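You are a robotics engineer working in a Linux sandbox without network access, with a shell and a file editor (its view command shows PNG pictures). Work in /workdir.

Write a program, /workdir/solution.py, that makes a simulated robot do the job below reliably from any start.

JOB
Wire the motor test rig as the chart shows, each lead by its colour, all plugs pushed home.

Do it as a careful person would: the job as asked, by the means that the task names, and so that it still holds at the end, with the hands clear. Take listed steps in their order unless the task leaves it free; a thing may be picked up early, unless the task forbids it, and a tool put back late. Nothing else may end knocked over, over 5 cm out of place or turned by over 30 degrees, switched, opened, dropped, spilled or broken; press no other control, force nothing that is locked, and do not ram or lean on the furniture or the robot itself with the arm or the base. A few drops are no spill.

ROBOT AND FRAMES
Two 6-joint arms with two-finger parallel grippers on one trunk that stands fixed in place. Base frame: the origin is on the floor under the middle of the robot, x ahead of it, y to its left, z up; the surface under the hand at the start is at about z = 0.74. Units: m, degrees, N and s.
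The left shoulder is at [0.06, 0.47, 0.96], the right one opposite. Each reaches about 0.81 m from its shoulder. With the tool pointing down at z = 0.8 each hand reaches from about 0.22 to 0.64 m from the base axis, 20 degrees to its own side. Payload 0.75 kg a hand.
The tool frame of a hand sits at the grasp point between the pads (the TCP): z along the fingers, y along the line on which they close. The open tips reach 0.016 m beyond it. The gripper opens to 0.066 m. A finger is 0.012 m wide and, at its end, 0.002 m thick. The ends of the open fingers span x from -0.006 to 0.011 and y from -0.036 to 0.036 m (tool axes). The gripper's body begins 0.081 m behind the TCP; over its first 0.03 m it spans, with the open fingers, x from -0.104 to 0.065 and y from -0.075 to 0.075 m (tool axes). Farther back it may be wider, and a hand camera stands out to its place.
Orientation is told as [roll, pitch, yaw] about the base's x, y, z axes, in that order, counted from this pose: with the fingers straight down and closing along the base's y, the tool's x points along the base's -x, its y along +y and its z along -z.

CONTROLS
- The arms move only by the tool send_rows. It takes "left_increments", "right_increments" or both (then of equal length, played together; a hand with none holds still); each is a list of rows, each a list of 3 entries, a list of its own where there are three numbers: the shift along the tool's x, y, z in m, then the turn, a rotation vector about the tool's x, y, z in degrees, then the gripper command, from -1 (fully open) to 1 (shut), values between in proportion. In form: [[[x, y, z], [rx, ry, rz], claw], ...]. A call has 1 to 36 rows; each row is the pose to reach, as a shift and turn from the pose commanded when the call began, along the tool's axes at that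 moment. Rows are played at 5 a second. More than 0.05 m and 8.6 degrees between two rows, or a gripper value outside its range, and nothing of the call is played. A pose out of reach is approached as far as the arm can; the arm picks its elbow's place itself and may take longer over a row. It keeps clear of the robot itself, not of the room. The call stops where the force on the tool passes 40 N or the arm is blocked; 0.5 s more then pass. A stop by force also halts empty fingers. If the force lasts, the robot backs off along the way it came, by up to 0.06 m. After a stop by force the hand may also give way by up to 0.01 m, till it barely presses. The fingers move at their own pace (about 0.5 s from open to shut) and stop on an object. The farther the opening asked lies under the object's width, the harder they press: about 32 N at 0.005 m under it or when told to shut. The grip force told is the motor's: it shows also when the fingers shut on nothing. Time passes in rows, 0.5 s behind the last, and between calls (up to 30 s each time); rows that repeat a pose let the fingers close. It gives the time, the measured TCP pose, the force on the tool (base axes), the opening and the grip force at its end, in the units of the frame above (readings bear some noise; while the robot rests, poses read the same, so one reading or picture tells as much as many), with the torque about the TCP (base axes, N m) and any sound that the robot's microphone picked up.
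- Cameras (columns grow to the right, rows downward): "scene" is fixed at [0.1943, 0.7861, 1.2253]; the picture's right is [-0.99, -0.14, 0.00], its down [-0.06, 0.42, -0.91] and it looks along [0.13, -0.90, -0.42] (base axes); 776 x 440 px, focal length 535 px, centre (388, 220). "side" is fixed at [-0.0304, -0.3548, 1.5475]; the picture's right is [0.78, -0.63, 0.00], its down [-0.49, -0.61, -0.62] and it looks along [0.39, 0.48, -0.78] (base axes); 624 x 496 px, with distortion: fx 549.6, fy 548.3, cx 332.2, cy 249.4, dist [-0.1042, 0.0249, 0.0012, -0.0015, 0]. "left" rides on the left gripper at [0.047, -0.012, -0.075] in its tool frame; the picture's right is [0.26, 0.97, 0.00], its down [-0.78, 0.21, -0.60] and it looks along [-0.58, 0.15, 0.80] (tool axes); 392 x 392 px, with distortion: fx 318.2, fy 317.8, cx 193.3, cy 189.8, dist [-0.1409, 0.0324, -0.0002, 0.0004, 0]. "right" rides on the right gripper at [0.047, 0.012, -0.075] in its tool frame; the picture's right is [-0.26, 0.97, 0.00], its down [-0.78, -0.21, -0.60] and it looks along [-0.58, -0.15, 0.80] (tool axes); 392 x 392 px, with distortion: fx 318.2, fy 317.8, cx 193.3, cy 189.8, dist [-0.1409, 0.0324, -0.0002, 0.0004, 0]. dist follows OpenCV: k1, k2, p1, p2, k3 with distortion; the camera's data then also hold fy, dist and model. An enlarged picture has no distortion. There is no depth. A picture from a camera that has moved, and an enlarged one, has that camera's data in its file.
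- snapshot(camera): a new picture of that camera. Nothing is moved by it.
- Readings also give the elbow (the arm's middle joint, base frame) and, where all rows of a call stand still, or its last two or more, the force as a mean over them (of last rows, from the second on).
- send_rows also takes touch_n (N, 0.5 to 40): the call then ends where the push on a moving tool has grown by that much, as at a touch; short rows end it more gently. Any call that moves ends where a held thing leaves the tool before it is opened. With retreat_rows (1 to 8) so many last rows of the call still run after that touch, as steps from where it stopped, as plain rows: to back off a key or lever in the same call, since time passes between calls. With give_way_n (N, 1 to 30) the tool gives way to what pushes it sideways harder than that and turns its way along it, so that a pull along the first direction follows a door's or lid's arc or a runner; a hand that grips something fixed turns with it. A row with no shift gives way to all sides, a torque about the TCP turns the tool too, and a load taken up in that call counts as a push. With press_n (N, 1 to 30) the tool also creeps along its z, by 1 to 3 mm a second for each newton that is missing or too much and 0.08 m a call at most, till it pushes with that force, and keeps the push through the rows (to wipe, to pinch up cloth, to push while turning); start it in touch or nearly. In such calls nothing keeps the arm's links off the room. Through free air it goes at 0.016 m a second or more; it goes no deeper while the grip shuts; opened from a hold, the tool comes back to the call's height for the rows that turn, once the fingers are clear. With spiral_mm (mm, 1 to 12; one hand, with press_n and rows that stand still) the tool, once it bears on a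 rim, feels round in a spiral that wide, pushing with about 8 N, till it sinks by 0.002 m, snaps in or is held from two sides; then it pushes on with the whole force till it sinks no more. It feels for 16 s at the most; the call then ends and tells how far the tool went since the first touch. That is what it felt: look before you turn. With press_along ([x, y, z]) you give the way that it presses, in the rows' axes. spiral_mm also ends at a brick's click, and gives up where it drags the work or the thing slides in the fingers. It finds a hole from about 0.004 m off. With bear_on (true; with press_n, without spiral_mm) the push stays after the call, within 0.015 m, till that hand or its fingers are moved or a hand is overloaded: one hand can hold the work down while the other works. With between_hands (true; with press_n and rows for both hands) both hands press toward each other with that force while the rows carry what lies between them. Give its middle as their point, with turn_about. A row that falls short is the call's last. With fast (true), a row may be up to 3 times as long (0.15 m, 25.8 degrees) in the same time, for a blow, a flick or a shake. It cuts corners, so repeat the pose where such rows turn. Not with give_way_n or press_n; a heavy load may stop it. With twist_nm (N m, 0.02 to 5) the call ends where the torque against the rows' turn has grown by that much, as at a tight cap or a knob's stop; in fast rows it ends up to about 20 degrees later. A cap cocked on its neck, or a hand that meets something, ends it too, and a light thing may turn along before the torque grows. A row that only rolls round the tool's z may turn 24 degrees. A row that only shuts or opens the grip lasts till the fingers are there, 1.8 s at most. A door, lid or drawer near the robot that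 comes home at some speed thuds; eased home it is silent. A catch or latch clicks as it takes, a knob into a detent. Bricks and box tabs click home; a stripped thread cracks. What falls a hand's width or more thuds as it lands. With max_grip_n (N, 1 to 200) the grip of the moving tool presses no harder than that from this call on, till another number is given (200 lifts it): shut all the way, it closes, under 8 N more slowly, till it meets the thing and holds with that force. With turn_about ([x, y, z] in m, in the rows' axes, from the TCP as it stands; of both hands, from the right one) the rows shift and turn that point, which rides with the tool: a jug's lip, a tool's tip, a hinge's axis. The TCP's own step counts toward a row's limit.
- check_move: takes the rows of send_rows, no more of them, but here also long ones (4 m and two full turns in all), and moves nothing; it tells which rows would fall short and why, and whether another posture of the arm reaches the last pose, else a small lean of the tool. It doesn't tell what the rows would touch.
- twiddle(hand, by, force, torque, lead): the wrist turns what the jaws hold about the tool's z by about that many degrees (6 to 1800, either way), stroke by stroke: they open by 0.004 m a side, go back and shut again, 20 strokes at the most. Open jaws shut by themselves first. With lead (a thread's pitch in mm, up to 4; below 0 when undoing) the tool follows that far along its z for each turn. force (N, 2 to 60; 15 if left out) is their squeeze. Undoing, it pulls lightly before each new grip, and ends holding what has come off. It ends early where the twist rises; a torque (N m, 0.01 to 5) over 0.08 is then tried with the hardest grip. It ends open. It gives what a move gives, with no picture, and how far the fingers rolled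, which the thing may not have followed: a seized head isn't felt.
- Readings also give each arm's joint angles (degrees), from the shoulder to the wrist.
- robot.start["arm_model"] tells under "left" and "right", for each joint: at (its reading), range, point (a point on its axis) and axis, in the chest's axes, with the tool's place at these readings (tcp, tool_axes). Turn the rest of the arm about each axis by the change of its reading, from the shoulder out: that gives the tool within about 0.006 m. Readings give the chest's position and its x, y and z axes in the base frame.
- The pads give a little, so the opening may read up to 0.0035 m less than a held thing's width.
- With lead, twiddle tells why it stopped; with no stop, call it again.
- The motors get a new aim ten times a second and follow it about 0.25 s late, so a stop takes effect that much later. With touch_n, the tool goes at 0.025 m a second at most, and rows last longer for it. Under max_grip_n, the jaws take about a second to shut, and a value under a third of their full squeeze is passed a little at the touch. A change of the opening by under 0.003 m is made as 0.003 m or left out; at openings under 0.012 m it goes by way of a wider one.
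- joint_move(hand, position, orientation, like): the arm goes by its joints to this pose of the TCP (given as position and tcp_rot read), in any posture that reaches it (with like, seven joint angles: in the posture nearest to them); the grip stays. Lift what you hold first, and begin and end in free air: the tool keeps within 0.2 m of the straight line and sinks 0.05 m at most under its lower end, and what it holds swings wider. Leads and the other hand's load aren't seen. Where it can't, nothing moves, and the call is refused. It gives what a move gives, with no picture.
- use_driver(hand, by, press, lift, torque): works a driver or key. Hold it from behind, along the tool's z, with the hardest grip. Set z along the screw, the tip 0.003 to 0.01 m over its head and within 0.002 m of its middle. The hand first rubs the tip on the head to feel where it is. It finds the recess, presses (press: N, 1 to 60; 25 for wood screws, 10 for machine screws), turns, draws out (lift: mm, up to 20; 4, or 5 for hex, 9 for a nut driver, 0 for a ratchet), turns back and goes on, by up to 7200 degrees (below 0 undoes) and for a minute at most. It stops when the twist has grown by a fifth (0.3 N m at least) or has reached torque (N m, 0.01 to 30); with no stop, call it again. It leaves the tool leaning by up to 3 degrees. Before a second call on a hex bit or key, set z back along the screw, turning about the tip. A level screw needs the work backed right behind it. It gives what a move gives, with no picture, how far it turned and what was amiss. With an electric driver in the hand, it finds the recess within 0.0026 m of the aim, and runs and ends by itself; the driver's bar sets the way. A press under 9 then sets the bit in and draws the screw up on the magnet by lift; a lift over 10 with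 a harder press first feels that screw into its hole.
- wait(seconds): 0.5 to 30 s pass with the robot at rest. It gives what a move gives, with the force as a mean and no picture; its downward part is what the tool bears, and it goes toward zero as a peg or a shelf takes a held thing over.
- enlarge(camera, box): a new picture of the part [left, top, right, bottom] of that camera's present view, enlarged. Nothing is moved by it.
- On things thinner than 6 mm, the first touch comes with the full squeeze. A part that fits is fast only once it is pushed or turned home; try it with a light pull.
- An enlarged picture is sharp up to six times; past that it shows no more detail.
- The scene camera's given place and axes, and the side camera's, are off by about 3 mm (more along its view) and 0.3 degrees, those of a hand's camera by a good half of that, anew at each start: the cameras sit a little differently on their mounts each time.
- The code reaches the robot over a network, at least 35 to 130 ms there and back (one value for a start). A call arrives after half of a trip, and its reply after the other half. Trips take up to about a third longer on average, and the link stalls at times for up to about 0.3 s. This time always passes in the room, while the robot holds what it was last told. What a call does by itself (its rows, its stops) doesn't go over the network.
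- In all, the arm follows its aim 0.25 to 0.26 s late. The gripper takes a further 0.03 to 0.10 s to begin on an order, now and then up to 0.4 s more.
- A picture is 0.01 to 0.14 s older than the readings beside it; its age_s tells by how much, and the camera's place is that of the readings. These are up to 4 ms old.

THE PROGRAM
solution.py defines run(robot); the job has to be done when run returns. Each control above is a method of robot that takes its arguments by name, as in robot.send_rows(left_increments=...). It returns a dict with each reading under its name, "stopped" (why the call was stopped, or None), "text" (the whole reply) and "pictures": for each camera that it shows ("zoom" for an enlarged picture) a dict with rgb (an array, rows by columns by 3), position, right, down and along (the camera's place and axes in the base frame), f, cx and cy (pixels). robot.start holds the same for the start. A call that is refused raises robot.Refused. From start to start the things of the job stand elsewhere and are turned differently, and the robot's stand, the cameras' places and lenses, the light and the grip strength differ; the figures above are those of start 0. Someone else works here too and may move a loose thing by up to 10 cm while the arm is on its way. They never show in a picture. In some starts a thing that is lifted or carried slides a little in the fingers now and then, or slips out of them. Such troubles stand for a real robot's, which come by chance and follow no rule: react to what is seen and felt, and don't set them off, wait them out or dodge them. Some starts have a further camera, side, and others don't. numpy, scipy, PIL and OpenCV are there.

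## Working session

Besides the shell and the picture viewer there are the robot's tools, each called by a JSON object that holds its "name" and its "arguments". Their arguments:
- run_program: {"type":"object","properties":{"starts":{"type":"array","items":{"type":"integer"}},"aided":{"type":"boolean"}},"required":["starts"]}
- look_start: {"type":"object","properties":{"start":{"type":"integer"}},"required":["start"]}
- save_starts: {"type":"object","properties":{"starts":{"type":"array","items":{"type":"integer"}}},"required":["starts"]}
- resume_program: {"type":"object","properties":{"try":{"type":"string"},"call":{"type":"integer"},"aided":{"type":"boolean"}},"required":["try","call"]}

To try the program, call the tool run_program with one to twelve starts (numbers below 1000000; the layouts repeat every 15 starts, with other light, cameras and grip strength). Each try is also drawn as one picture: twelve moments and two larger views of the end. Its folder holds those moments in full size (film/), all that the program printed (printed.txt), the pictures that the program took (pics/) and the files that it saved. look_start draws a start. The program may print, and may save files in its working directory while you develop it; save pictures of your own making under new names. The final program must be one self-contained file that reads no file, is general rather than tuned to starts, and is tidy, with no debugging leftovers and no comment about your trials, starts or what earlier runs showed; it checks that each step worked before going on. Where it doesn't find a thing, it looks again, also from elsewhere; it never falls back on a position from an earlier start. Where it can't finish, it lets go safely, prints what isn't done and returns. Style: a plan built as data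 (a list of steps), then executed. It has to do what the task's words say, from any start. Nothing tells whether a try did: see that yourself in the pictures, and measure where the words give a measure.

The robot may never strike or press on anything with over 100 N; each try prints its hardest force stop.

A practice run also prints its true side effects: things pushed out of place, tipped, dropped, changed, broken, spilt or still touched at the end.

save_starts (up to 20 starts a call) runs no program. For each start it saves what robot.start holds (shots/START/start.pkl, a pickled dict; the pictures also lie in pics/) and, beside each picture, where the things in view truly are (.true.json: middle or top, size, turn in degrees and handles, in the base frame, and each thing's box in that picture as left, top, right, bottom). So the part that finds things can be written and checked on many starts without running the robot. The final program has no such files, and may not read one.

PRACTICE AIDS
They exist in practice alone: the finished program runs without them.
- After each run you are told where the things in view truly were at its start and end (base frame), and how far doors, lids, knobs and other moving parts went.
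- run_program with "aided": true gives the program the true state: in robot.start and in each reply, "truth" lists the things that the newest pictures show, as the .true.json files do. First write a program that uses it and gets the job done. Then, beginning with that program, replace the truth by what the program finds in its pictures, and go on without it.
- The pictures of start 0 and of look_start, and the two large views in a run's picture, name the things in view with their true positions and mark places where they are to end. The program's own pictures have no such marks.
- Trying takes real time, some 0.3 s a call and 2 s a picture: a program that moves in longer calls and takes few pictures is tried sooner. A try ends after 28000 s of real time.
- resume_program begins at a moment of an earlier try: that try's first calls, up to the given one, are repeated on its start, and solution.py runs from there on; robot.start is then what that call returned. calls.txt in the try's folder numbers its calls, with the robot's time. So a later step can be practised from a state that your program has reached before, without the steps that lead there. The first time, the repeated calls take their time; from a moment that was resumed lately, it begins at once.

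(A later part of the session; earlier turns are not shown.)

View /workdir/v/a.png

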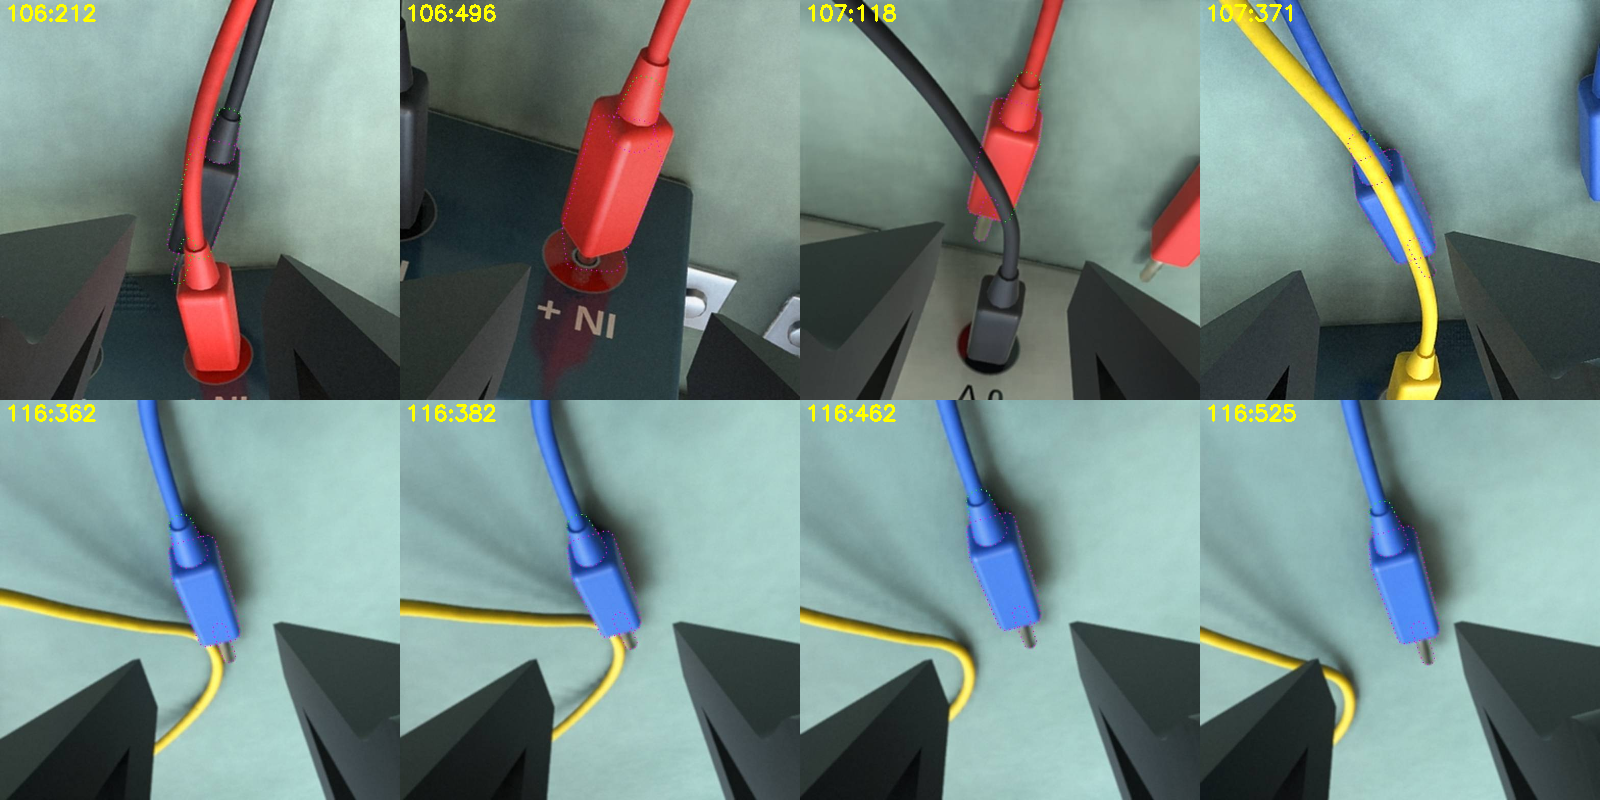

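```bash
cd /workdir && wc -l src/*.py && cat src/g_job.py
```

```text
  160 src/a_models.py
  234 src/b_vision.py
  159 src/c_arm.py
  106 src/d_bench.py
  181 src/e_topview.py
  286 src/f_hand.py
  410 src/g_job.py
   73 src/z_dev.py
 1609 total


# ---------------------------------------------------------------- choosing how to take a plug

Choice = namedtuple("Choice", "merit risk hand way")

LIFTING_TILTS = (30, 25, 35, 20, 40, 15, 10)        # degrees; what a plug can be pushed home with
DRAGGING_TILTS = (10, 25, 35, -5, -20)
LANDINGS, SHIFTS = (np.array([point[:2] for point in lattice((-reach, -reach, 0), (reach, reach, 0), step)
                              if norm(point) < reach + 0.004]) for reach, step in ((0.016, 0.008), (0.072, 0.012)))
ABOVE_NOSE = lattice((0.0, -0.008, 0.008), (PLUG_TIP + 0.003, 0.008, 0.032), 0.004)
AT_WAIST = lattice((-0.014, -0.015, 0.002), (0.008, 0.015, 0.012), 0.005)
SURROUNDINGS = lattice((-0.03, -0.022, 0.004), (PLUG_TIP, 0.022, 0.032), 0.005)
TETHER = 0.3                                        # how far a plug can be drawn from its seated twin
LEAST_EASE = -3 * DEG


def shaft(tool, half_width, low, high):
    """Points that fill the fingers' way down to a pose, between two heights."""
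    tips = carried(tool, FINGER_TIP + lattice((-0.005, -half_width, 0), (0.005, half_width, 0), 0.004))
    rises = np.arange(low, high, 0.004) - tips[:, 2:]
    return (tips[:, None] + rises[..., None] * tool[:3, 2] / tool[2, 2]).reshape(-1, 3)


class Approach:
    """Weighs the ways to take one plug so that no other lead gets between the fingers or onto the plug."""

    def __init__(self, hands, top, colour, plug, tried):
        self.hands, self.bench, self.top = hands, hands[0].bench, top
        self.colour, self.plug, self.tried = colour, plug, tried

    def risks(self, points, shifts=np.zeros((1, 2)), start=None):
        """What it costs that other leads may run through the points after each shift, or on the way from a start."""
        path = shifts[:, None] if start is None else np.linspace(start, shifts, 14, axis=1)
        moved = points + np.dstack([path, np.zeros(path.shape[:2])])[:, :, None]
        chances = self.top.risk(self.colour, moved.reshape(len(shifts), -1, 3), self.bench.filled)
        return 25 * np.maximum(chances - 0.2, 0)

    def is_open(self):
        """Whether the plug can plainly be taken and lifted where it lies."""
        return self.risks(carried(self.plug, SURROUNDINGS))[0] < 3

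    def lifting_grips(self):
        for tilt, along in product(LIFTING_TILTS, (-0.003, -0.008, 0.002)):
            yield 500 * abs(along + 0.003) + 0.3 * abs(tilt - 30), self.plug, grip_pose(tilt * DEG, along)

    def dragging_grips(self):
        trail = self.top.cord(self.colour, self.plug)
        sites = [(0, self.plug)] + [(2 + 0.4 * k + 8 * (1 - share), level(0, 0, -0.002) @ pose)
                                    for k, (pose, share) in enumerate(trail) if share > 0.5]
        for (cost, site), tilt, turn in product(sites, DRAGGING_TILTS, (0, np.pi)):
            yield cost + 0.1 * abs(tilt - 10), site, level(0, 0, 0, turn) @ grip_pose(tilt * DEG, 0)

    def rated(self, grips, goals):
        """Those of the grips for which there is room, with their full costs and the risk of catching a cord."""
        for cost, site, grip in grips:
            tool, along = site @ grip, gripped_at(grip)
            room = min([self.bench.room(drawn_back(tool, back), OPENING) for back in (0, 0.02, 0.04, HOVER)]
                       + [self.bench.room(goal @ grip, 2 * PLUG_HALF) - 0.003 for goal in goals])
            if room > 0.001:
                inner = 0.009 if site is self.plug else 0.005
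                clutter = sum(self.top.share(CHART, site, along - 0.008, along + 0.008, side * inner, side * 0.014)
                              for side in (-1, 1))
                low, high = (self.risks(shaft(tool, SLIT / 2 + 0.002, *heights))[0]
                             for heights in ((0.003, 0.016), (0.016, 0.037)))
                repeats = sum(norm(gap(tool, way.site @ way.grip) * (1, 1, 1, 0.1, 0.1, 0.1)) < 0.005
                              for way in self.tried)
                levers = self.bench.room(tool, SLIT, CORD_SKIN) < 0.001     # would work a seated plug loose
                yield (cost + 20 * clutter + max(0, 5 - 1000 * room) + 3 * repeats,
                       low + 0.3 * high + 12 * levers, site, grip)

    def cheapest(self, hand, tool, shifts, risks, costs, rises):
        """The best of the shifts at which the hand can stand, its risk and its other cost."""
        for k in (risks + costs).argsort():
            tools = [level(*shifts[k], rise) @ tool for rise in rises]
            if min(self.bench.room(pose, OPENING) for pose in tools) > 0.001 and hand.ease(*tools) > LEAST_EASE:
                return shifts[k], risks[k], costs[k]
        return shifts[0], 0, np.inf

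    def landing(self, hand, tool):
        """Where the shut fingers come down."""
        risks = self.risks(shaft(level(0, 0, RISE) @ tool, 0.002, RISE, 0.037), LANDINGS)
        return self.cheapest(hand, tool, LANDINGS, risks, 150 * norm(LANDINGS, axis=1), (RISE, HOVER))

    def leaving(self, hand, site, tool, landing, dragging):
        """Where to lift the plug, or where to drag it so that it lies free and near neither boxes nor robot."""
        arm = site[:2, 3] - self.plug[:2, 3]
        pulled = np.maximum(SHIFTS @ arm, 0)[:, None] * arm / (arm @ arm + 1e-9)
        bend = 40 * norm(arm) ** 3          # how far the cord bends aside before the plug follows
        moves = pulled + (SHIFTS - pulled) * np.maximum(1 - bend / (norm(SHIFTS - pulled, axis=1)[:, None] + 1e-9), 0)
        x = self.plug[0, 3] + moves[:, 0]
        zones = ((0.4, ABOVE_NOSE), (0.4, AT_WAIST), (0.2, SURROUNDINGS)) if dragging else ((1, ABOVE_NOSE),)
        risks = (self.risks(shaft(tool, 0.002, 0.008, 0.037), SHIFTS, landing)
                 + sum(weight * self.risks(carried(self.plug, zone), moves) for weight, zone in zones))
        costs = 60 * norm(SHIFTS - landing, axis=1) + (400 if dragging else 1000) * np.maximum(x - BEHIND, 0)
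        if dragging:
            costs += 200 * np.maximum(-0.14 - x, 0) + 500 * np.maximum(0.025 - norm(moves, axis=1), 0)
        for name in self.bench.filled.intersection(CHART[self.colour]):
            stretch = norm(site[:2, 3] + SHIFTS - self.bench.seat(name)[:2, 3], axis=1) + norm(arm)
            costs += 500 * np.maximum(stretch - TETHER, 0)
        return self.cheapest(hand, tool, SHIFTS, risks, costs, (0, 0.04))

    def best(self, goals=(), dragging=False):
        """The best hand and way to lift the plug and bring it to the goals, or to drag it clear; or None."""
        best, grips = None, self.rated(self.dragging_grips() if dragging else self.lifting_grips(), goals)
        for (cost, risk, site, grip), hand in product(sorted(grips, key=lambda row: row[0] + row[1]), self.hands):
            if best and best.merit > 10 - cost - risk:
                break
            ease = hand.ease(*[pose @ grip for pose in (*goals, site)], drawn_back(site @ grip, HOVER))
            if ease > LEAST_EASE:
                landing, risk_in, cost_in = self.landing(hand, site @ grip)
                leaving, risk_out, cost_out = self.leaving(hand, site, site @ grip, landing, dragging)
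                merit = min(ease / DEG, 10) - cost - cost_in - cost_out - risk - risk_in - risk_out
                if merit > (best.merit if best else -np.inf):
                    best = Choice(merit, risk + risk_in + risk_out, hand, Way(site, grip, landing, leaving))
                    _parts = np.round([risk, risk_in, risk_out], 1).tolist()  # dev
        log("choose", "drag" * dragging, mm(self.plug[:2, 3]), "%.0f" % (yaw_of(self.plug) / DEG), best and ("%.1f r%s %s tilt %.0f along %.0f" % (best.merit, _parts, best.hand.arm.name, np.arcsin(best.way.grip[0, 2]) / DEG, 1e3 * carried(inv(self.plug) @ best.way.site @ best.way.grip, FINGER_TIP)[0]), mm(best.way.landing).tolist(), mm(best.way.leaving).tolist()))  # dev
        return best


# ---------------------------------------------------------------- the job

STATIONS = (0.27, 0.15, 0.04, -0.04, -0.15, -0.27)      # the y from which the table is scanned
LEG = 0.125                                             # from the back of a plug to the middle of its lead
SPREAD = 0.13                                           # how far apart a lead's ends lie without dragging each other
RISKY = 8                                               # the risk from which a plug is first dragged clear
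TUG = 9                                                 # N; the pull on a lead that tells that it has caught


def parking_pose(arm):
    return level(0.24, 0.38 * arm.side, 0.97) @ leaning(5 * DEG)


class Job:
    """The steps that a plan is made of."""

    def __init__(self, robot):
        self.robot, self.arms = robot, [Arm(robot, "left"), Arm(robot, "right")]
        self.bench, self.hands, self.busy = None, [], None
        self.last_seen, self.crossings, self.pushed_again, self.home = {}, set(), set(), set()
        self.lifts, self.drags, self.doubted = ({colour: [] for colour in CHART} for _ in range(3))

    def use(self, hand):
        """Park the hand that has been at work, unless it is this one."""
        if self.busy not in (None, hand):
            arm = self.busy.arm
            arm.follow(arm.route(arm.pose, self.bench.rig @ raised(self.busy.pose, 0.14), parking_pose(arm)), 0.035)
            arm.unwind()
        self.busy = hand
        return hand

    def visit(self, goals, opening):
        """Bring a hand to the first of the poses that either can reach with ease; returns that hand."""
        goal, hand = max(product(goals, sorted(self.hands, key=lambda hand: hand is not self.busy)),
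                         key=lambda pair: min(pair[1].ease(pair[0]), 3 * DEG))
        self.use(hand).travel(goal, opening)
        return hand

    def park(self):
        self.use(None)

    def fixed_views(self):
        names = [name for name in ("scene", "side") if name in self.robot.start["pictures"]]
        return [(View(reply["pictures"][name]), []) for name in names
                for reply in (self.robot.start, self.robot.snapshot(camera=name))]

    def hand_views(self):
        views = []
        for arm in self.arms:
            for y in (0.22, 0.06):
                arm.follow(arm.route(arm.pose, level(0.29, y * arm.side, 0.98) @ leaning(18 * DEG)), 0.035)
                views.append((arm.look(), arm.fingers()))
            arm.follow(arm.route(arm.pose, parking_pose(arm)), 0.035)
        return views

    def find_rig(self, cameras):
        """Find the row of boxes roughly, by the "fixed" cameras or by those on the "hands"."""
        for arm in self.arms:
            arm.follow([parking_pose(arm)], 0.04)
            arm.find_mount()
        row, agreement = find_row(self.fixed_views() if cameras == "fixed" else self.hand_views())
        log("row", row, agreement, [arm.mount_found for arm in self.arms])  # dev
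        if agreement < 0.12:
            raise Failed("the rig is not to be seen")
        self.bench = Bench(self.arms, row)
        self.hands = [Hand(arm, self.bench) for arm in self.arms]
        _T["bench"] = self.bench  # dev

    def calibrate(self, side):
        """Let a hand look at the boxes, from low down only once it has seen them, to learn its arm's errors."""
        hand, own, good = self.use(self.hands[side < 0]), 1 - side, 0
        for index, back, y, z, tilt, yaw in ((own, 0.14, 0, 0.13, 25, 0), (own, 0.09, -0.02, 0.07, 30, 0),
                                             (1, 0.15, 0.09, 0.12, 30, -10), (1, 0.11, 0.04, 0.07, 33, 0)):
            if z < 0.1 and not good:
                continue
            goal = self.bench.box(index) @ level(-back, y * side, z, yaw * side * DEG) @ leaning(tilt * DEG)
            while hand.ease(goal) < 0 and goal[1, 3] * side < 0.2 and index == 1:
                goal = level(0, 0.02 * side, 0) @ goal
            hand.fly(goal)
            if not hand.arm.mount_found:
                hand.arm.find_mount()
            hand.look(tries=12, needed=0.62 if good else 0.75)
            good += hand.sighted
        if good < 2:
            raise Failed("the %s hand does not see the boxes" % hand.arm.name)

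    def scan(self, top, y, x=-0.17):
        goals = [level(x - 0.012 * k, np.clip(y, -0.33, 0.33), 0.17) @ leaning((3 * k - 10) * DEG) for k in range(7)]
        top.add(self.visit(goals, WIDEST).look())
        save_top(top)  # dev

    def survey(self):
        top = TopView()
        for y in STATIONS[::-1]:
            self.scan(top, y)
        self.last_seen = {colour: [pose for pose, score in top.plugs(colour, 2) if score > 0.5] for colour in CHART}
        self.crossings = top.crossings()

    def wiring_order(self):
        """The leads in an order in which none drags one that lies on it, and finished ones cover few loose plugs."""
        ys = {colour: [self.bench.socket(name)[1, 3] for name in names] for colour, names in CHART.items()}

        def cover(colour, plug):
            left, right = ys[colour]
            vertex = (-0.05 - np.sqrt(LEG ** 2 - ((left - right) / 2) ** 2), (left + right) / 2)
            corners = np.array([(0, left), (-0.05, left), vertex, (-0.05, right), (0, right)], np.float32)
            inside = cv2.pointPolygonTest(corners, tuple(plug[:2, 3]), True)
            return ramp(abs(inside), 0.035, 0.01) + 0.3 * (inside > 0)

        def harm(first, later):
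            travel = max((abs(plug[1, 3] - np.mean(ys[first])) for plug in self.last_seen[first]), default=0.1)
            drags = (later, first) in self.crossings
            return sum(cover(first, plug) for plug in self.last_seen[later]) + 15 * travel * drags

        return min(permutations(CHART), key=lambda order: sum(harm(*pair) for pair in combinations(order, 2)))

    def find_loose(self, colour, count):
        """At most so many plugs of a colour that lie on the table, from left to right, and the map that shows them."""
        top, found = TopView(), []
        near = np.mean([pose[1, 3] for pose in self.last_seen[colour] or map(self.bench.socket, CHART[colour])])
        stations = sorted(STATIONS, key=lambda y: abs(y - near))
        places = [(near, -0.17)] + [(y, x) for ys in (stations[:3], stations[3:]) for x in (-0.17, -0.24) for y in ys]
        for k, place in enumerate(places):
            self.scan(top, *place)
            found = top.plugs(colour, count, self.doubted[colour])
            if sum(score > (0.78 if k < 3 else 0.66) for _, score in found) == count:
                break
        plugs = sorted([pose for pose, score in found if score > 0.5], key=lambda pose: -pose[1, 3])
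        if not plugs:
            raise Failed("no loose %s plug is to be seen" % colour)
        self.last_seen[colour] = plugs
        return plugs, top

    def choose(self, colour, names):
        """Which loose plug to take next, for which socket and how; without a choice if it has to be moved first."""
        plugs, top = self.find_loose(colour, len(names))
        tried = self.lifts[colour] + self.drags[colour]
        approaches = [Approach(self.hands, top, colour, plug, tried) for plug in plugs]
        if not all(approach.is_open() for approach in approaches):
            for y, x in ((0.07, -0.19), (-0.06, -0.12)):
                self.scan(top, np.mean([plug[1, 3] for plug in plugs]) + y, x)
        options = []
        for name, approach, twin in zip(names, approaches * 2, (plugs * 2)[len(plugs) - 1::-1] * 2):
            seat = self.bench.seat(name)
            choice = approach.best([seat, seat @ level(-0.05, 0, 0)])
            spread = (seat[1, 3] - twin[1, 3]) * (1 if name == names[0] else -1)
            options.append(((choice.merit if choice else -25) - 50 * max(3 * (SPREAD - spread), spread - SPREAD),
                            name, approach, choice))
        return max(options, key=lambda option: option[0])[1:]

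    def pick_up(self, colour, choice):
        choice.hand.tug = min(TUG + 4 * len(self.lifts[colour]), 30)
        self.lifts[colour].append(choice.way)
        try:
            self.use(choice.hand).pick_up(choice.way, colour)
        except Misread:
            self.doubted[colour].append(choice.way.site)
            raise

    def drag_clear(self, approach):
        """Draw a plug out from under other leads or away from the boxes; tells whether there was a way to."""
        colour, choice = approach.colour, approach.best(dragging=True)
        if choice:
            choice.hand.tug = min(TUG + 2 * len(self.drags[colour]), 20)
            self.drags[colour].append(choice.way)
            self.use(choice.hand).drag(choice.way, colour)
        return bool(choice)

    def bring_within_reach(self, approach, choice, name):
        """Lay a plug on a free spot from which it can be taken straight to its socket; tells if there was one."""
        colour, plug, seat = approach.colour, approach.plug, self.bench.seat(name)
        spots = [level(x, y + shift, PLUG_HALF, yaw * DEG) for x in (-0.1, -0.13, -0.16) for shift in (0, -0.025, 0.025)
                 for y in (plug[1, 3], inv(self.bench.rig)[1, 3], seat[1, 3]) for yaw in (0, -45, 45)]
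        spots.sort(key=lambda spot: 3 * approach.top.share(CHART.keys() - {colour}, spot, -0.04, 0.04, -0.03, 0.03)
                   + abs(yaw_of(spot)) / 4 + norm(gap(plug, spot)[:3]))
        grip = grip_pose(20 * DEG)
        for spot in spots:
            if (choice.hand.ease(spot @ choice.way.grip) > 0
                    and max(hand.ease(spot @ grip, seat @ grip) for hand in self.hands) > 3 * DEG):
                log("relay to", mm(spot[:3, 3]), yaw_of(spot) / DEG)  # dev
                self.pick_up(colour, choice)
                choice.hand.carry(raised(spot, 0.04))
                choice.hand.lay_down(spot)
                self.last_seen[colour] = [spot]
                return True
        return False

    def connect(self, colour):
        """Put one of a lead's loose plugs into one of its empty sockets."""
        names = [name for name in CHART[colour] if name not in self.bench.filled]
        if not names:
            return
        log("=== connect", colour, names)  # dev
        for _ in range(5):
            name, approach, direct = self.choose(colour, names)
            choice = direct or approach.best()
            bearable = RISKY + 5 * (len(self.drags[colour]) - len(self.lifts[colour]))
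            if not (choice and choice.risk < bearable) and self.drag_clear(approach):
                continue
            if direct:
                break
            if not (choice and self.bring_within_reach(approach, choice, name) or self.drag_clear(approach)):
                self.doubted[colour].append(approach.plug)
                raise Failed("the %s plug lies where no hand can take it" % colour)
        else:
            raise Failed("the %s plug cannot be brought to %s" % (colour, name))
        log("--> ", name)  # dev
        hand, y, via_y = choice.hand, self.bench.seat(name)[1, 3], None
        self.pick_up(colour, choice)
        twins = [plug[1, 3] for plug in self.last_seen[colour] if plug is not approach.plug]
        if twins and approach.plug[0, 3] < -0.08:
            via_y = max(y, twins[0] + 0.12) if name == names[0] else min(y, twins[0] - 0.12)
            if hand.ease(level(BEHIND, via_y, CARRY_HEIGHT) @ inv(hand.held)) < 0:
                via_y = None
        hand.carry(hand.before(name, 0.026), via_y)
        hand.insert(name)
        self.bench.filled.add(name)
        self.lifts[colour], self.drags[colour], self.doubted[colour] = [], [], []
        self.last_seen[colour] = [level(0, np.clip(twin, y - 0.18, y + 0.18), 0) for twin in twins]
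        hand.let_go()

    def inspect(self, name):
        """Look whether a socket's plug is there and home, and push it again if it sticks out."""
        self.home.discard(name)
        for tilts in ((25, 20, 30), (15, 10, 20), (35, 30, 20)):
            goals = [drawn_back(self.bench.seat(name) @ grip_pose(tilt * DEG), HOVER) for tilt in tilts]
            hand = self.visit(goals, OPENING)
            plug = hand.seated(name)
            if plug is not None:
                break
        else:
            self.bench.filled.discard(name)
            return
        self.bench.filled.add(name)
        if (inv(self.bench.seat(name)) @ plug)[0, 3] < (-0.0014 if name in self.pushed_again else -0.0008):
            hand.push_again(name, plug)
            self.pushed_again.add(name)
            raise Failed("the plug in %s stood out and was pushed again" % name)
        self.home.add(name)

    def recover(self):
        """Lay down what the working hand holds, and park the hand."""
        hand = self.busy
        with suppress(Failed, self.robot.Refused):
            if hand and hand.held is not None and hand.lifted_from is not None:
                plug = hand.pose @ hand.held
                hand.move_plug(level(np.clip(-0.057 - plug[0, 3], -0.045, 0), 0, 0) @ plug, stride=0.008)
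                hand.carry(raised(hand.lifted_from, 0.04))
                hand.lay_down(hand.lifted_from)
        with suppress(Failed, self.robot.Refused):
            if hand and (hand.held is not None or hand.pose[2, 3] < 0.07):
                hand.let_go()
        with suppress(self.robot.Refused):
            self.park()


def execute(job, plan, each_needed=False):
    """Run the steps in turn, each up to three times; tells whether it got to the end."""
    for step, *arguments in plan:
        for _ in range(3):
            try:
                step(job, *arguments)
                break
            except (Failed, job.robot.Refused, np.linalg.LinAlgError, cv2.error) as trouble:
                print("Step %s: %s." % (" ".join(map(str, [step.__name__, *arguments])), trouble))
                log("FAILED", step.__name__, arguments, trouble)  # dev
                job.recover()
        else:
            if each_needed:
                return False
    return True


def run(robot):
    job = Job(robot)
    openings = [[(Job.find_rig, cameras), (Job.calibrate, 1), (Job.calibrate, -1), (Job.survey,)]
                for cameras in ("fixed", "hands")]
    if any(execute(job, plan, each_needed=True) for plan in openings):
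        order = job.wiring_order()
        log("plan", order)  # dev
        plan = [(Job.connect, colour) for colour in order for _ in CHART[colour]]
        plan += [(Job.inspect, name) for name in reversed(SOCKETS)]
        for _ in range(4):
            execute(job, plan)
            if job.home == set(SOCKETS):
                break
    execute(job, [(Job.park,)])
    for name in SOCKETS:
        if name not in job.home:
            print("Not done: no %s plug is home in %s." % (COLOUR_FOR[name], name))
```

```bash
cd /workdir && cat src/f_hand.py
```

```text
# ---------------------------------------------------------------- handling plugs

OPENING, HOVER, CARRY_HEIGHT = 0.024, 0.06, 0.06
SLIT = 0.02         # the opening with which the fingers go down beside a lying plug
RISE = 0.013        # how much higher than for a grip the fingertips clear a lying plug
SKIM = 0.004        # how far what is gripped is raised to slide it over the table
BEHIND = -0.07      # the foremost x at which a lifted plug clears those in the sockets
MISSED = 0.004      # a pin that gets no deeper than this has missed its hole
PIN_LENGTH = PLUG_TIP - PLUG_NOSE

# How to take hold of a lead: the pose of its plug or a piece of its cord, the tool's pose in that frame,
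# and as shifts (x, y) from there where the shut fingers come down and where they draw it to along the table.
Way = namedtuple("Way", "site grip landing leaving")


def grip_pose(tilt, along=-0.003):
    """The tool's pose in the frame of a plug that it holds, with the fingertips just clear of the table."""
    return level(along, 0, 0.002 - PLUG_HALF + 0.005 * abs(np.sin(tilt))) @ leaning(tilt) @ frame(-FINGER_TIP)


def gripped_at(grip):
    """How far along the plug the fingertips are."""
    return carried(grip, FINGER_TIP)[0]


def drawn_back(tool, distance):
    return tool @ level(0, 0, -distance)


def raised(pose, height):
    """The pose, lifted to this height if it is lower."""
    return level(0, 0, max(0, height - pose[2, 3])) @ pose


def levelled(pose):
    return level(*pose[:3, 3], yaw_of(pose))


def unrolled(pose):
    return levelled(pose) @ twist(0, 0, 0, 0, -np.arcsin(pose[2, 0]), 0)


class Hand:
    """An arm that moves in the rig's frame. While it holds a plug, held is that plug's pose in the tool's frame."""

    def __init__(self, arm, bench):
        self.arm, self.bench = arm, bench
        self.held, self.held_width, self.lifted_from, self.sighted = None, 0.0, None, False
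        # The camera judges distance poorly, which errs the pin's height: the aims to try, against the hole as seen.
        self.aims = deque([-0.0006, 0.0002, -0.0014])
        self.tug = None         # the force in N at which a move with a lead in the fingers ends

    @property
    def pose(self):
        return self.bench.tool(self.arm)

    def ease(self, *goals):
        return min(self.arm.ease(self.bench.rig @ goal) for goal in goals)

    def go(self, *goals, stride=0.025, within=0.008, **limits):
        """Move the tool through the poses, and on to the last until it is there."""
        for _ in range(3):
            ran = self.arm.follow([self.bench.reading_for(self.arm, goal) for goal in goals], stride, **limits)
            if self.held is not None and self.arm.width < 0.55 * self.held_width:
                self.held = None
                raise Failed("the plug slipped out of the fingers")
            if not ran:
                raise Failed("the %s arm was stopped" % self.arm.name)
            miss, goals = gap(self.pose, goals[-1]), goals[-1:]
            log("   go", self.arm.name, mm(goals[-1][:3, 3]), "miss", six(miss), np.round(self.arm.angles / DEG), self.arm.force)  # dev
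            if norm(miss[:3]) < within and norm(miss[3:]) < 2 * DEG:
                return
            if norm(self.arm.force) > (7 if norm(miss[:3]) > 0.012 else 18):
                raise Failed("the %s hand is held up" % self.arm.name)
        if norm(miss[:3]) > 0.01 or norm(miss[3:]) > 5 * DEG:
            raise Failed("the %s arm does not get there" % self.arm.name)

    def fly(self, *goals, stride=0.035, **limits):
        """Move the tool through free air."""
        route = self.arm.route(*[self.bench.rig @ goal for goal in (self.pose, *goals)])
        self.go(*[inv(self.bench.rig) @ pose for pose in route], stride=stride, **limits)

    def travel(self, goal, opening):
        """Move the empty hand over the leads to a pose, and open it so far on the way."""
        self.arm.set_opening(opening, at_once=False)
        self.fly(raised(self.pose, 0.09), raised(goal, 0.09), goal)

    def move_plug(self, *poses, **options):
        self.go(*[pose @ inv(self.held) for pose in poses], **options)

    def look(self, around=None, size=200, **options):
        """Take a picture, enlarged about a point if one is given, and learn from the boxes in it."""
        arm, bench = self.arm, self.bench
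        view = arm.look(None if around is None else carried(inv(self.pose @ arm.mount), around), size)
        screens = bench.seated_solids(bench.tool(arm, view) @ arm.mount)
        if self.held is not None:
            screens += [(shape, inv(arm.mount) @ self.held) for shape in (*PLUG_SHAPES, PLUG_CORD)]
        self.sighted = bench.sight(arm, view, screens, **options) is not None
        camera = bench.tool(arm, view) @ arm.mount
        boxes = [(shape, inv(camera) @ bench.box(index)) for index, shape in enumerate(BOX_SHAPES)]
        return Sighting(view, camera, arm.fingers() + bench.seated_solids(camera) + boxes)

    def locate(self, plug, colour):
        """Look closely at a plug that lies flat on the table or else propped on a cord; returns its pose."""
        top = TopView()
        top.add(self.look())
        view, camera, solids = self.look(plug[:3, 3])
        pose, share = fit_plug(view, inv(camera) @ plug, LYING, solids, tries=4)
        found = levelled(camera @ pose)
        if share < 0.8:
            _, other = fit_plug(view, inv(camera) @ found @ level(0, 0, 0, np.pi), LYING, solids, tries=3)
            if other > max(share + 0.1, 0.7):
                raise Misread("the %s plug lies the other way round" % colour)
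            pose, other = fit_plug(view, inv(camera) @ plug, PROPPED, solids, tries=10)
            log("  flat %.2f propped %.2f" % (share, other), six(gap(np.eye(4), inv(plug) @ camera @ pose)))  # dev
            if other > share + 0.12:
                found, share = raised(unrolled(camera @ pose), PLUG_HALF), other
        tint = top.share([colour], found, -0.024, 0.012, -0.004, 0.004)
        log("  lying %.2f tint %.2f" % (share, tint), six(gap(plug, found)), "z", mm(found[2, 3]), truth_gap(found, colour))  # dev
        if share < 0.55 or tint < 0.1:
            raise Misread("the %s plug is not where it was seen" % colour)
        return found

    def come_down(self, tool, landing):
        """Come down shut and open just above a grip, so that hanging cords are pushed aside and none is caught."""
        above = level(0, 0, RISE) @ tool
        beside = level(*landing, 0) @ above
        self.arm.set_opening(0)
        self.go(drawn_back(beside, 0.035), beside, above, stride=0.008, within=0.003)
        self.arm.set_opening(SLIT)

    def close_at(self, tool, least):
        """Close the fingers at a pose, on something that is at least so wide and no wider than a plug."""
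        self.go(tool, stride=0.008, within=0.003)
        self.arm.set_opening(0)
        log("  width", self.arm.width)  # dev
        if not least < self.arm.width < 0.0128:
            raise Failed("the fingers closed on %s" % ("nothing" if self.arm.width < 0.01 else "too much"))

    def close_on(self, plug, grip):
        self.close_at(plug @ grip, 0.009)
        self.held, self.held_width, self.lifted_from = inv(grip), self.arm.width, None

    def slide(self, way, height):
        """Draw what is gripped along the table, out from under any cords, and end so much higher."""
        tool, shifts = self.pose, ((*way.landing, SKIM), (*way.leaving, SKIM), (*way.leaving, height))
        self.go(level(0, 0, SKIM) @ tool)
        self.go(*[level(*shift) @ tool for shift in shifts], stride=0.004, touch_n=self.tug)

    def drag(self, way, colour):
        """Move a lead on the table by its plug or its cord."""
        site = way.site
        self.travel(drawn_back(site @ way.grip, HOVER), OPENING)
        with suppress(Misread):
            site = self.locate(site, colour) if site[2, 3] >= PLUG_HALF else site
        self.come_down(site @ way.grip, way.landing)
        self.close_at(site @ way.grip, 0.0005)
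        self.slide(way, 0.003)
        self.let_go()

    def pick_up(self, way, colour):
        """Take a plug off the table."""
        self.travel(drawn_back(way.site @ way.grip, HOVER), OPENING)
        plug = self.locate(way.site, colour)
        self.come_down(plug @ way.grip, way.landing)
        plug = self.locate(plug, colour)
        self.close_on(plug, way.grip)
        self.slide(way, 0.03)
        self.lifted_from = level(*way.leaving, 0) @ levelled(plug)
        view = self.look((self.pose @ self.held)[:3, 3]).view
        if self.check_hold(view) and colour_of(view, inv(self.arm.mount) @ self.held) != colour:
            raise Misread("the plug that was taken is not the %s one" % colour)

    def check_hold(self, view):
        """Measure how the plug sits in the fingers; tells whether that worked."""
        for scale, tries in ((0.5, 1), (1.5, 8)):
            pose, share = fit_plug(view, inv(self.arm.mount) @ self.held, HELD * scale, self.arm.fingers(), tries)
            if share > 0.8:
                break
        log("  held %.2f" % share, six(gap(np.eye(4), inv(self.held) @ self.arm.mount @ pose)), truth_gap(self.pose @ self.arm.mount @ pose))  # dev
        if share > 0.55:
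            self.held = self.arm.mount @ pose
        return share > 0.55

    def carry(self, goal, via_y=None):
        """Bring the plug to a pose, first to the side and then ahead, so that its twin stays behind."""
        start, yaw = levelled(self.pose @ self.held), yaw_of(goal)
        x, y = min(goal[0, 3], BEHIND), goal[1, 3] if via_y is None else via_y
        poses = (raised(start, CARRY_HEIGHT), level(min(start[0, 3], x), y, CARRY_HEIGHT, yaw),
                 level(x, y, CARRY_HEIGHT, yaw), level(x, goal[1, 3], CARRY_HEIGHT, yaw), goal)
        self.fly(*[pose @ inv(self.held) for pose in poses], stride=0.02, touch_n=self.tug)

    def before(self, name, distance):
        """The pose of a plug whose pin ends so far before a socket."""
        return self.bench.socket(name) @ level(-PLUG_TIP - distance, 0, self.aims[0])

    def tip_error(self, name):
        """Where the pin's tip is and how it is turned, against the mouth of a socket."""
        mouth, tip = (pose @ level(PLUG_TIP, 0, 0) for pose in (self.before(name, 0), self.pose @ self.held))
        return gap(np.eye(4), inv(mouth) @ tip)

    def check_tip(self):
        """Measure the boxes' places and the hold on the plug anew; tells whether the plug was made out."""
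        self.look()
        return self.check_hold(self.look(carried(self.pose @ self.held, np.array([PLUG_NOSE, 0, 0]))).view)

    def line_up(self, name):
        """Bring the pin's tip just before the socket's hole, always from behind; tells whether it is in line."""
        for distance in (0.013, 0.004, None):
            seen = self.check_tip()
            log("  tip", six(self.tip_error(name)), seen, self.sighted)  # dev
            tool = self.bench.seat(name) @ inv(self.held)
            if (gripped_at(inv(self.held)) < -0.014 or self.ease(tool) < -5 * DEG
                    or self.bench.room(tool, self.arm.width) < 0.002):
                raise Failed("the plug sits badly in the fingers")
            if distance:
                self.move_plug(self.before(name, distance), stride=0.008)
        return seen and norm(self.tip_error(name)[1:3]) < 0.0025

    def press(self, name, force):
        """Push the held plug straight along the socket's axis."""
        arm, bench = self.arm, self.bench
        depth = self.tip_error(name)[0] + 0.001 * (force > 1)
        goal = bench.reading_for(arm, self.before(name, -depth) @ inv(self.held))
        push = (bench.rig @ bench.socket(name))[:3, 0] * force
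        lever = goal[:3, :3] @ carried(self.held, np.array([PLUG_TIP, 0, 0]))
        ran = arm.follow([goal], 0.003, np.r_[push, np.cross(lever, push)])
        log("  press", force, six(self.tip_error(name)), arm.force, arm.width, arm.snapped)  # dev
        return ran

    def push_home(self, name):
        """Push ever harder till the plug is home or has plainly missed the hole; tells whether it snapped in."""
        self.arm.snapped = False
        for force in (3, 6, 10, 14, 18, 22, 25, 28, 31):
            ran, depth = self.press(name, force), self.tip_error(name)[0]
            if not ran or self.arm.snapped or (force >= 10 and depth < MISSED) or (force >= 18 and depth > PIN_LENGTH):
                break
        self.press(name, force / 2)
        self.press(name, 0.5)
        return self.arm.snapped

    def insert(self, name):
        """Put the held plug home; the hand starts a little way before the socket."""
        for _ in range(4):
            if self.line_up(name):
                self.move_plug(self.before(name, -0.002), stride=0.004)
                if self.push_home(name) or (self.check_tip() and self.tip_error(name)[0] > PIN_LENGTH - 0.001):
                    return
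                log("  no snap", six(self.tip_error(name)))  # dev
                self.aims.rotate(-1 if self.tip_error(name)[0] < MISSED else 1)     # higher if it missed, else lower
            self.move_plug(self.before(name, 0.026), stride=0.006)
        raise Failed("the plug does not go into %s" % name)

    def let_go(self):
        self.held = None
        self.arm.set_opening(OPENING)
        self.go(drawn_back(self.pose, HOVER), stride=0.015)

    def lay_down(self, spot):
        self.move_plug(raised(spot, 0.025), raised(spot, PLUG_HALF + 0.001), stride=0.01)
        self.let_go()

    def seated(self, name):
        """The pose in which a plug of the right colour is seen in a socket, or None."""
        self.look()
        view, camera, _ = self.look(self.bench.seat(name)[:3, 3], 160)
        seat, pose, share = inv(camera) @ self.bench.seat(name), None, -1.0
        screens = self.arm.fingers() + self.bench.seated_solids(camera, but=name)
        for out in np.arange(0.0005, PIN_LENGTH, 0.0025):
            other, found = fit_plug(view, seat @ level(-out, 0, 0), SEATED, screens, 2, [PLUG_BODY, PLUG_SLEEVE])
            if found > share + 0.04:
                pose, share = other, found
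        log("  seated %s %.2f" % (name, share), six(gap(np.eye(4), inv(seat) @ pose)), colour_of(view, pose), truth_gap(self.bench.seat(name)))  # dev
        if share > (0.5 if name in self.bench.filled else 0.65) and colour_of(view, pose) == COLOUR_FOR[name]:
            return camera @ pose
        return None

    def push_again(self, name, plug):
        """Take hold of a plug that sticks out of a socket below the hand, and push it home."""
        grip = grip_pose(30 * DEG)
        self.go(drawn_back(levelled(plug) @ grip, 0.02), stride=0.008, within=0.003)
        self.close_on(levelled(plug), grip)
        self.push_home(name)
        self.let_go()
```

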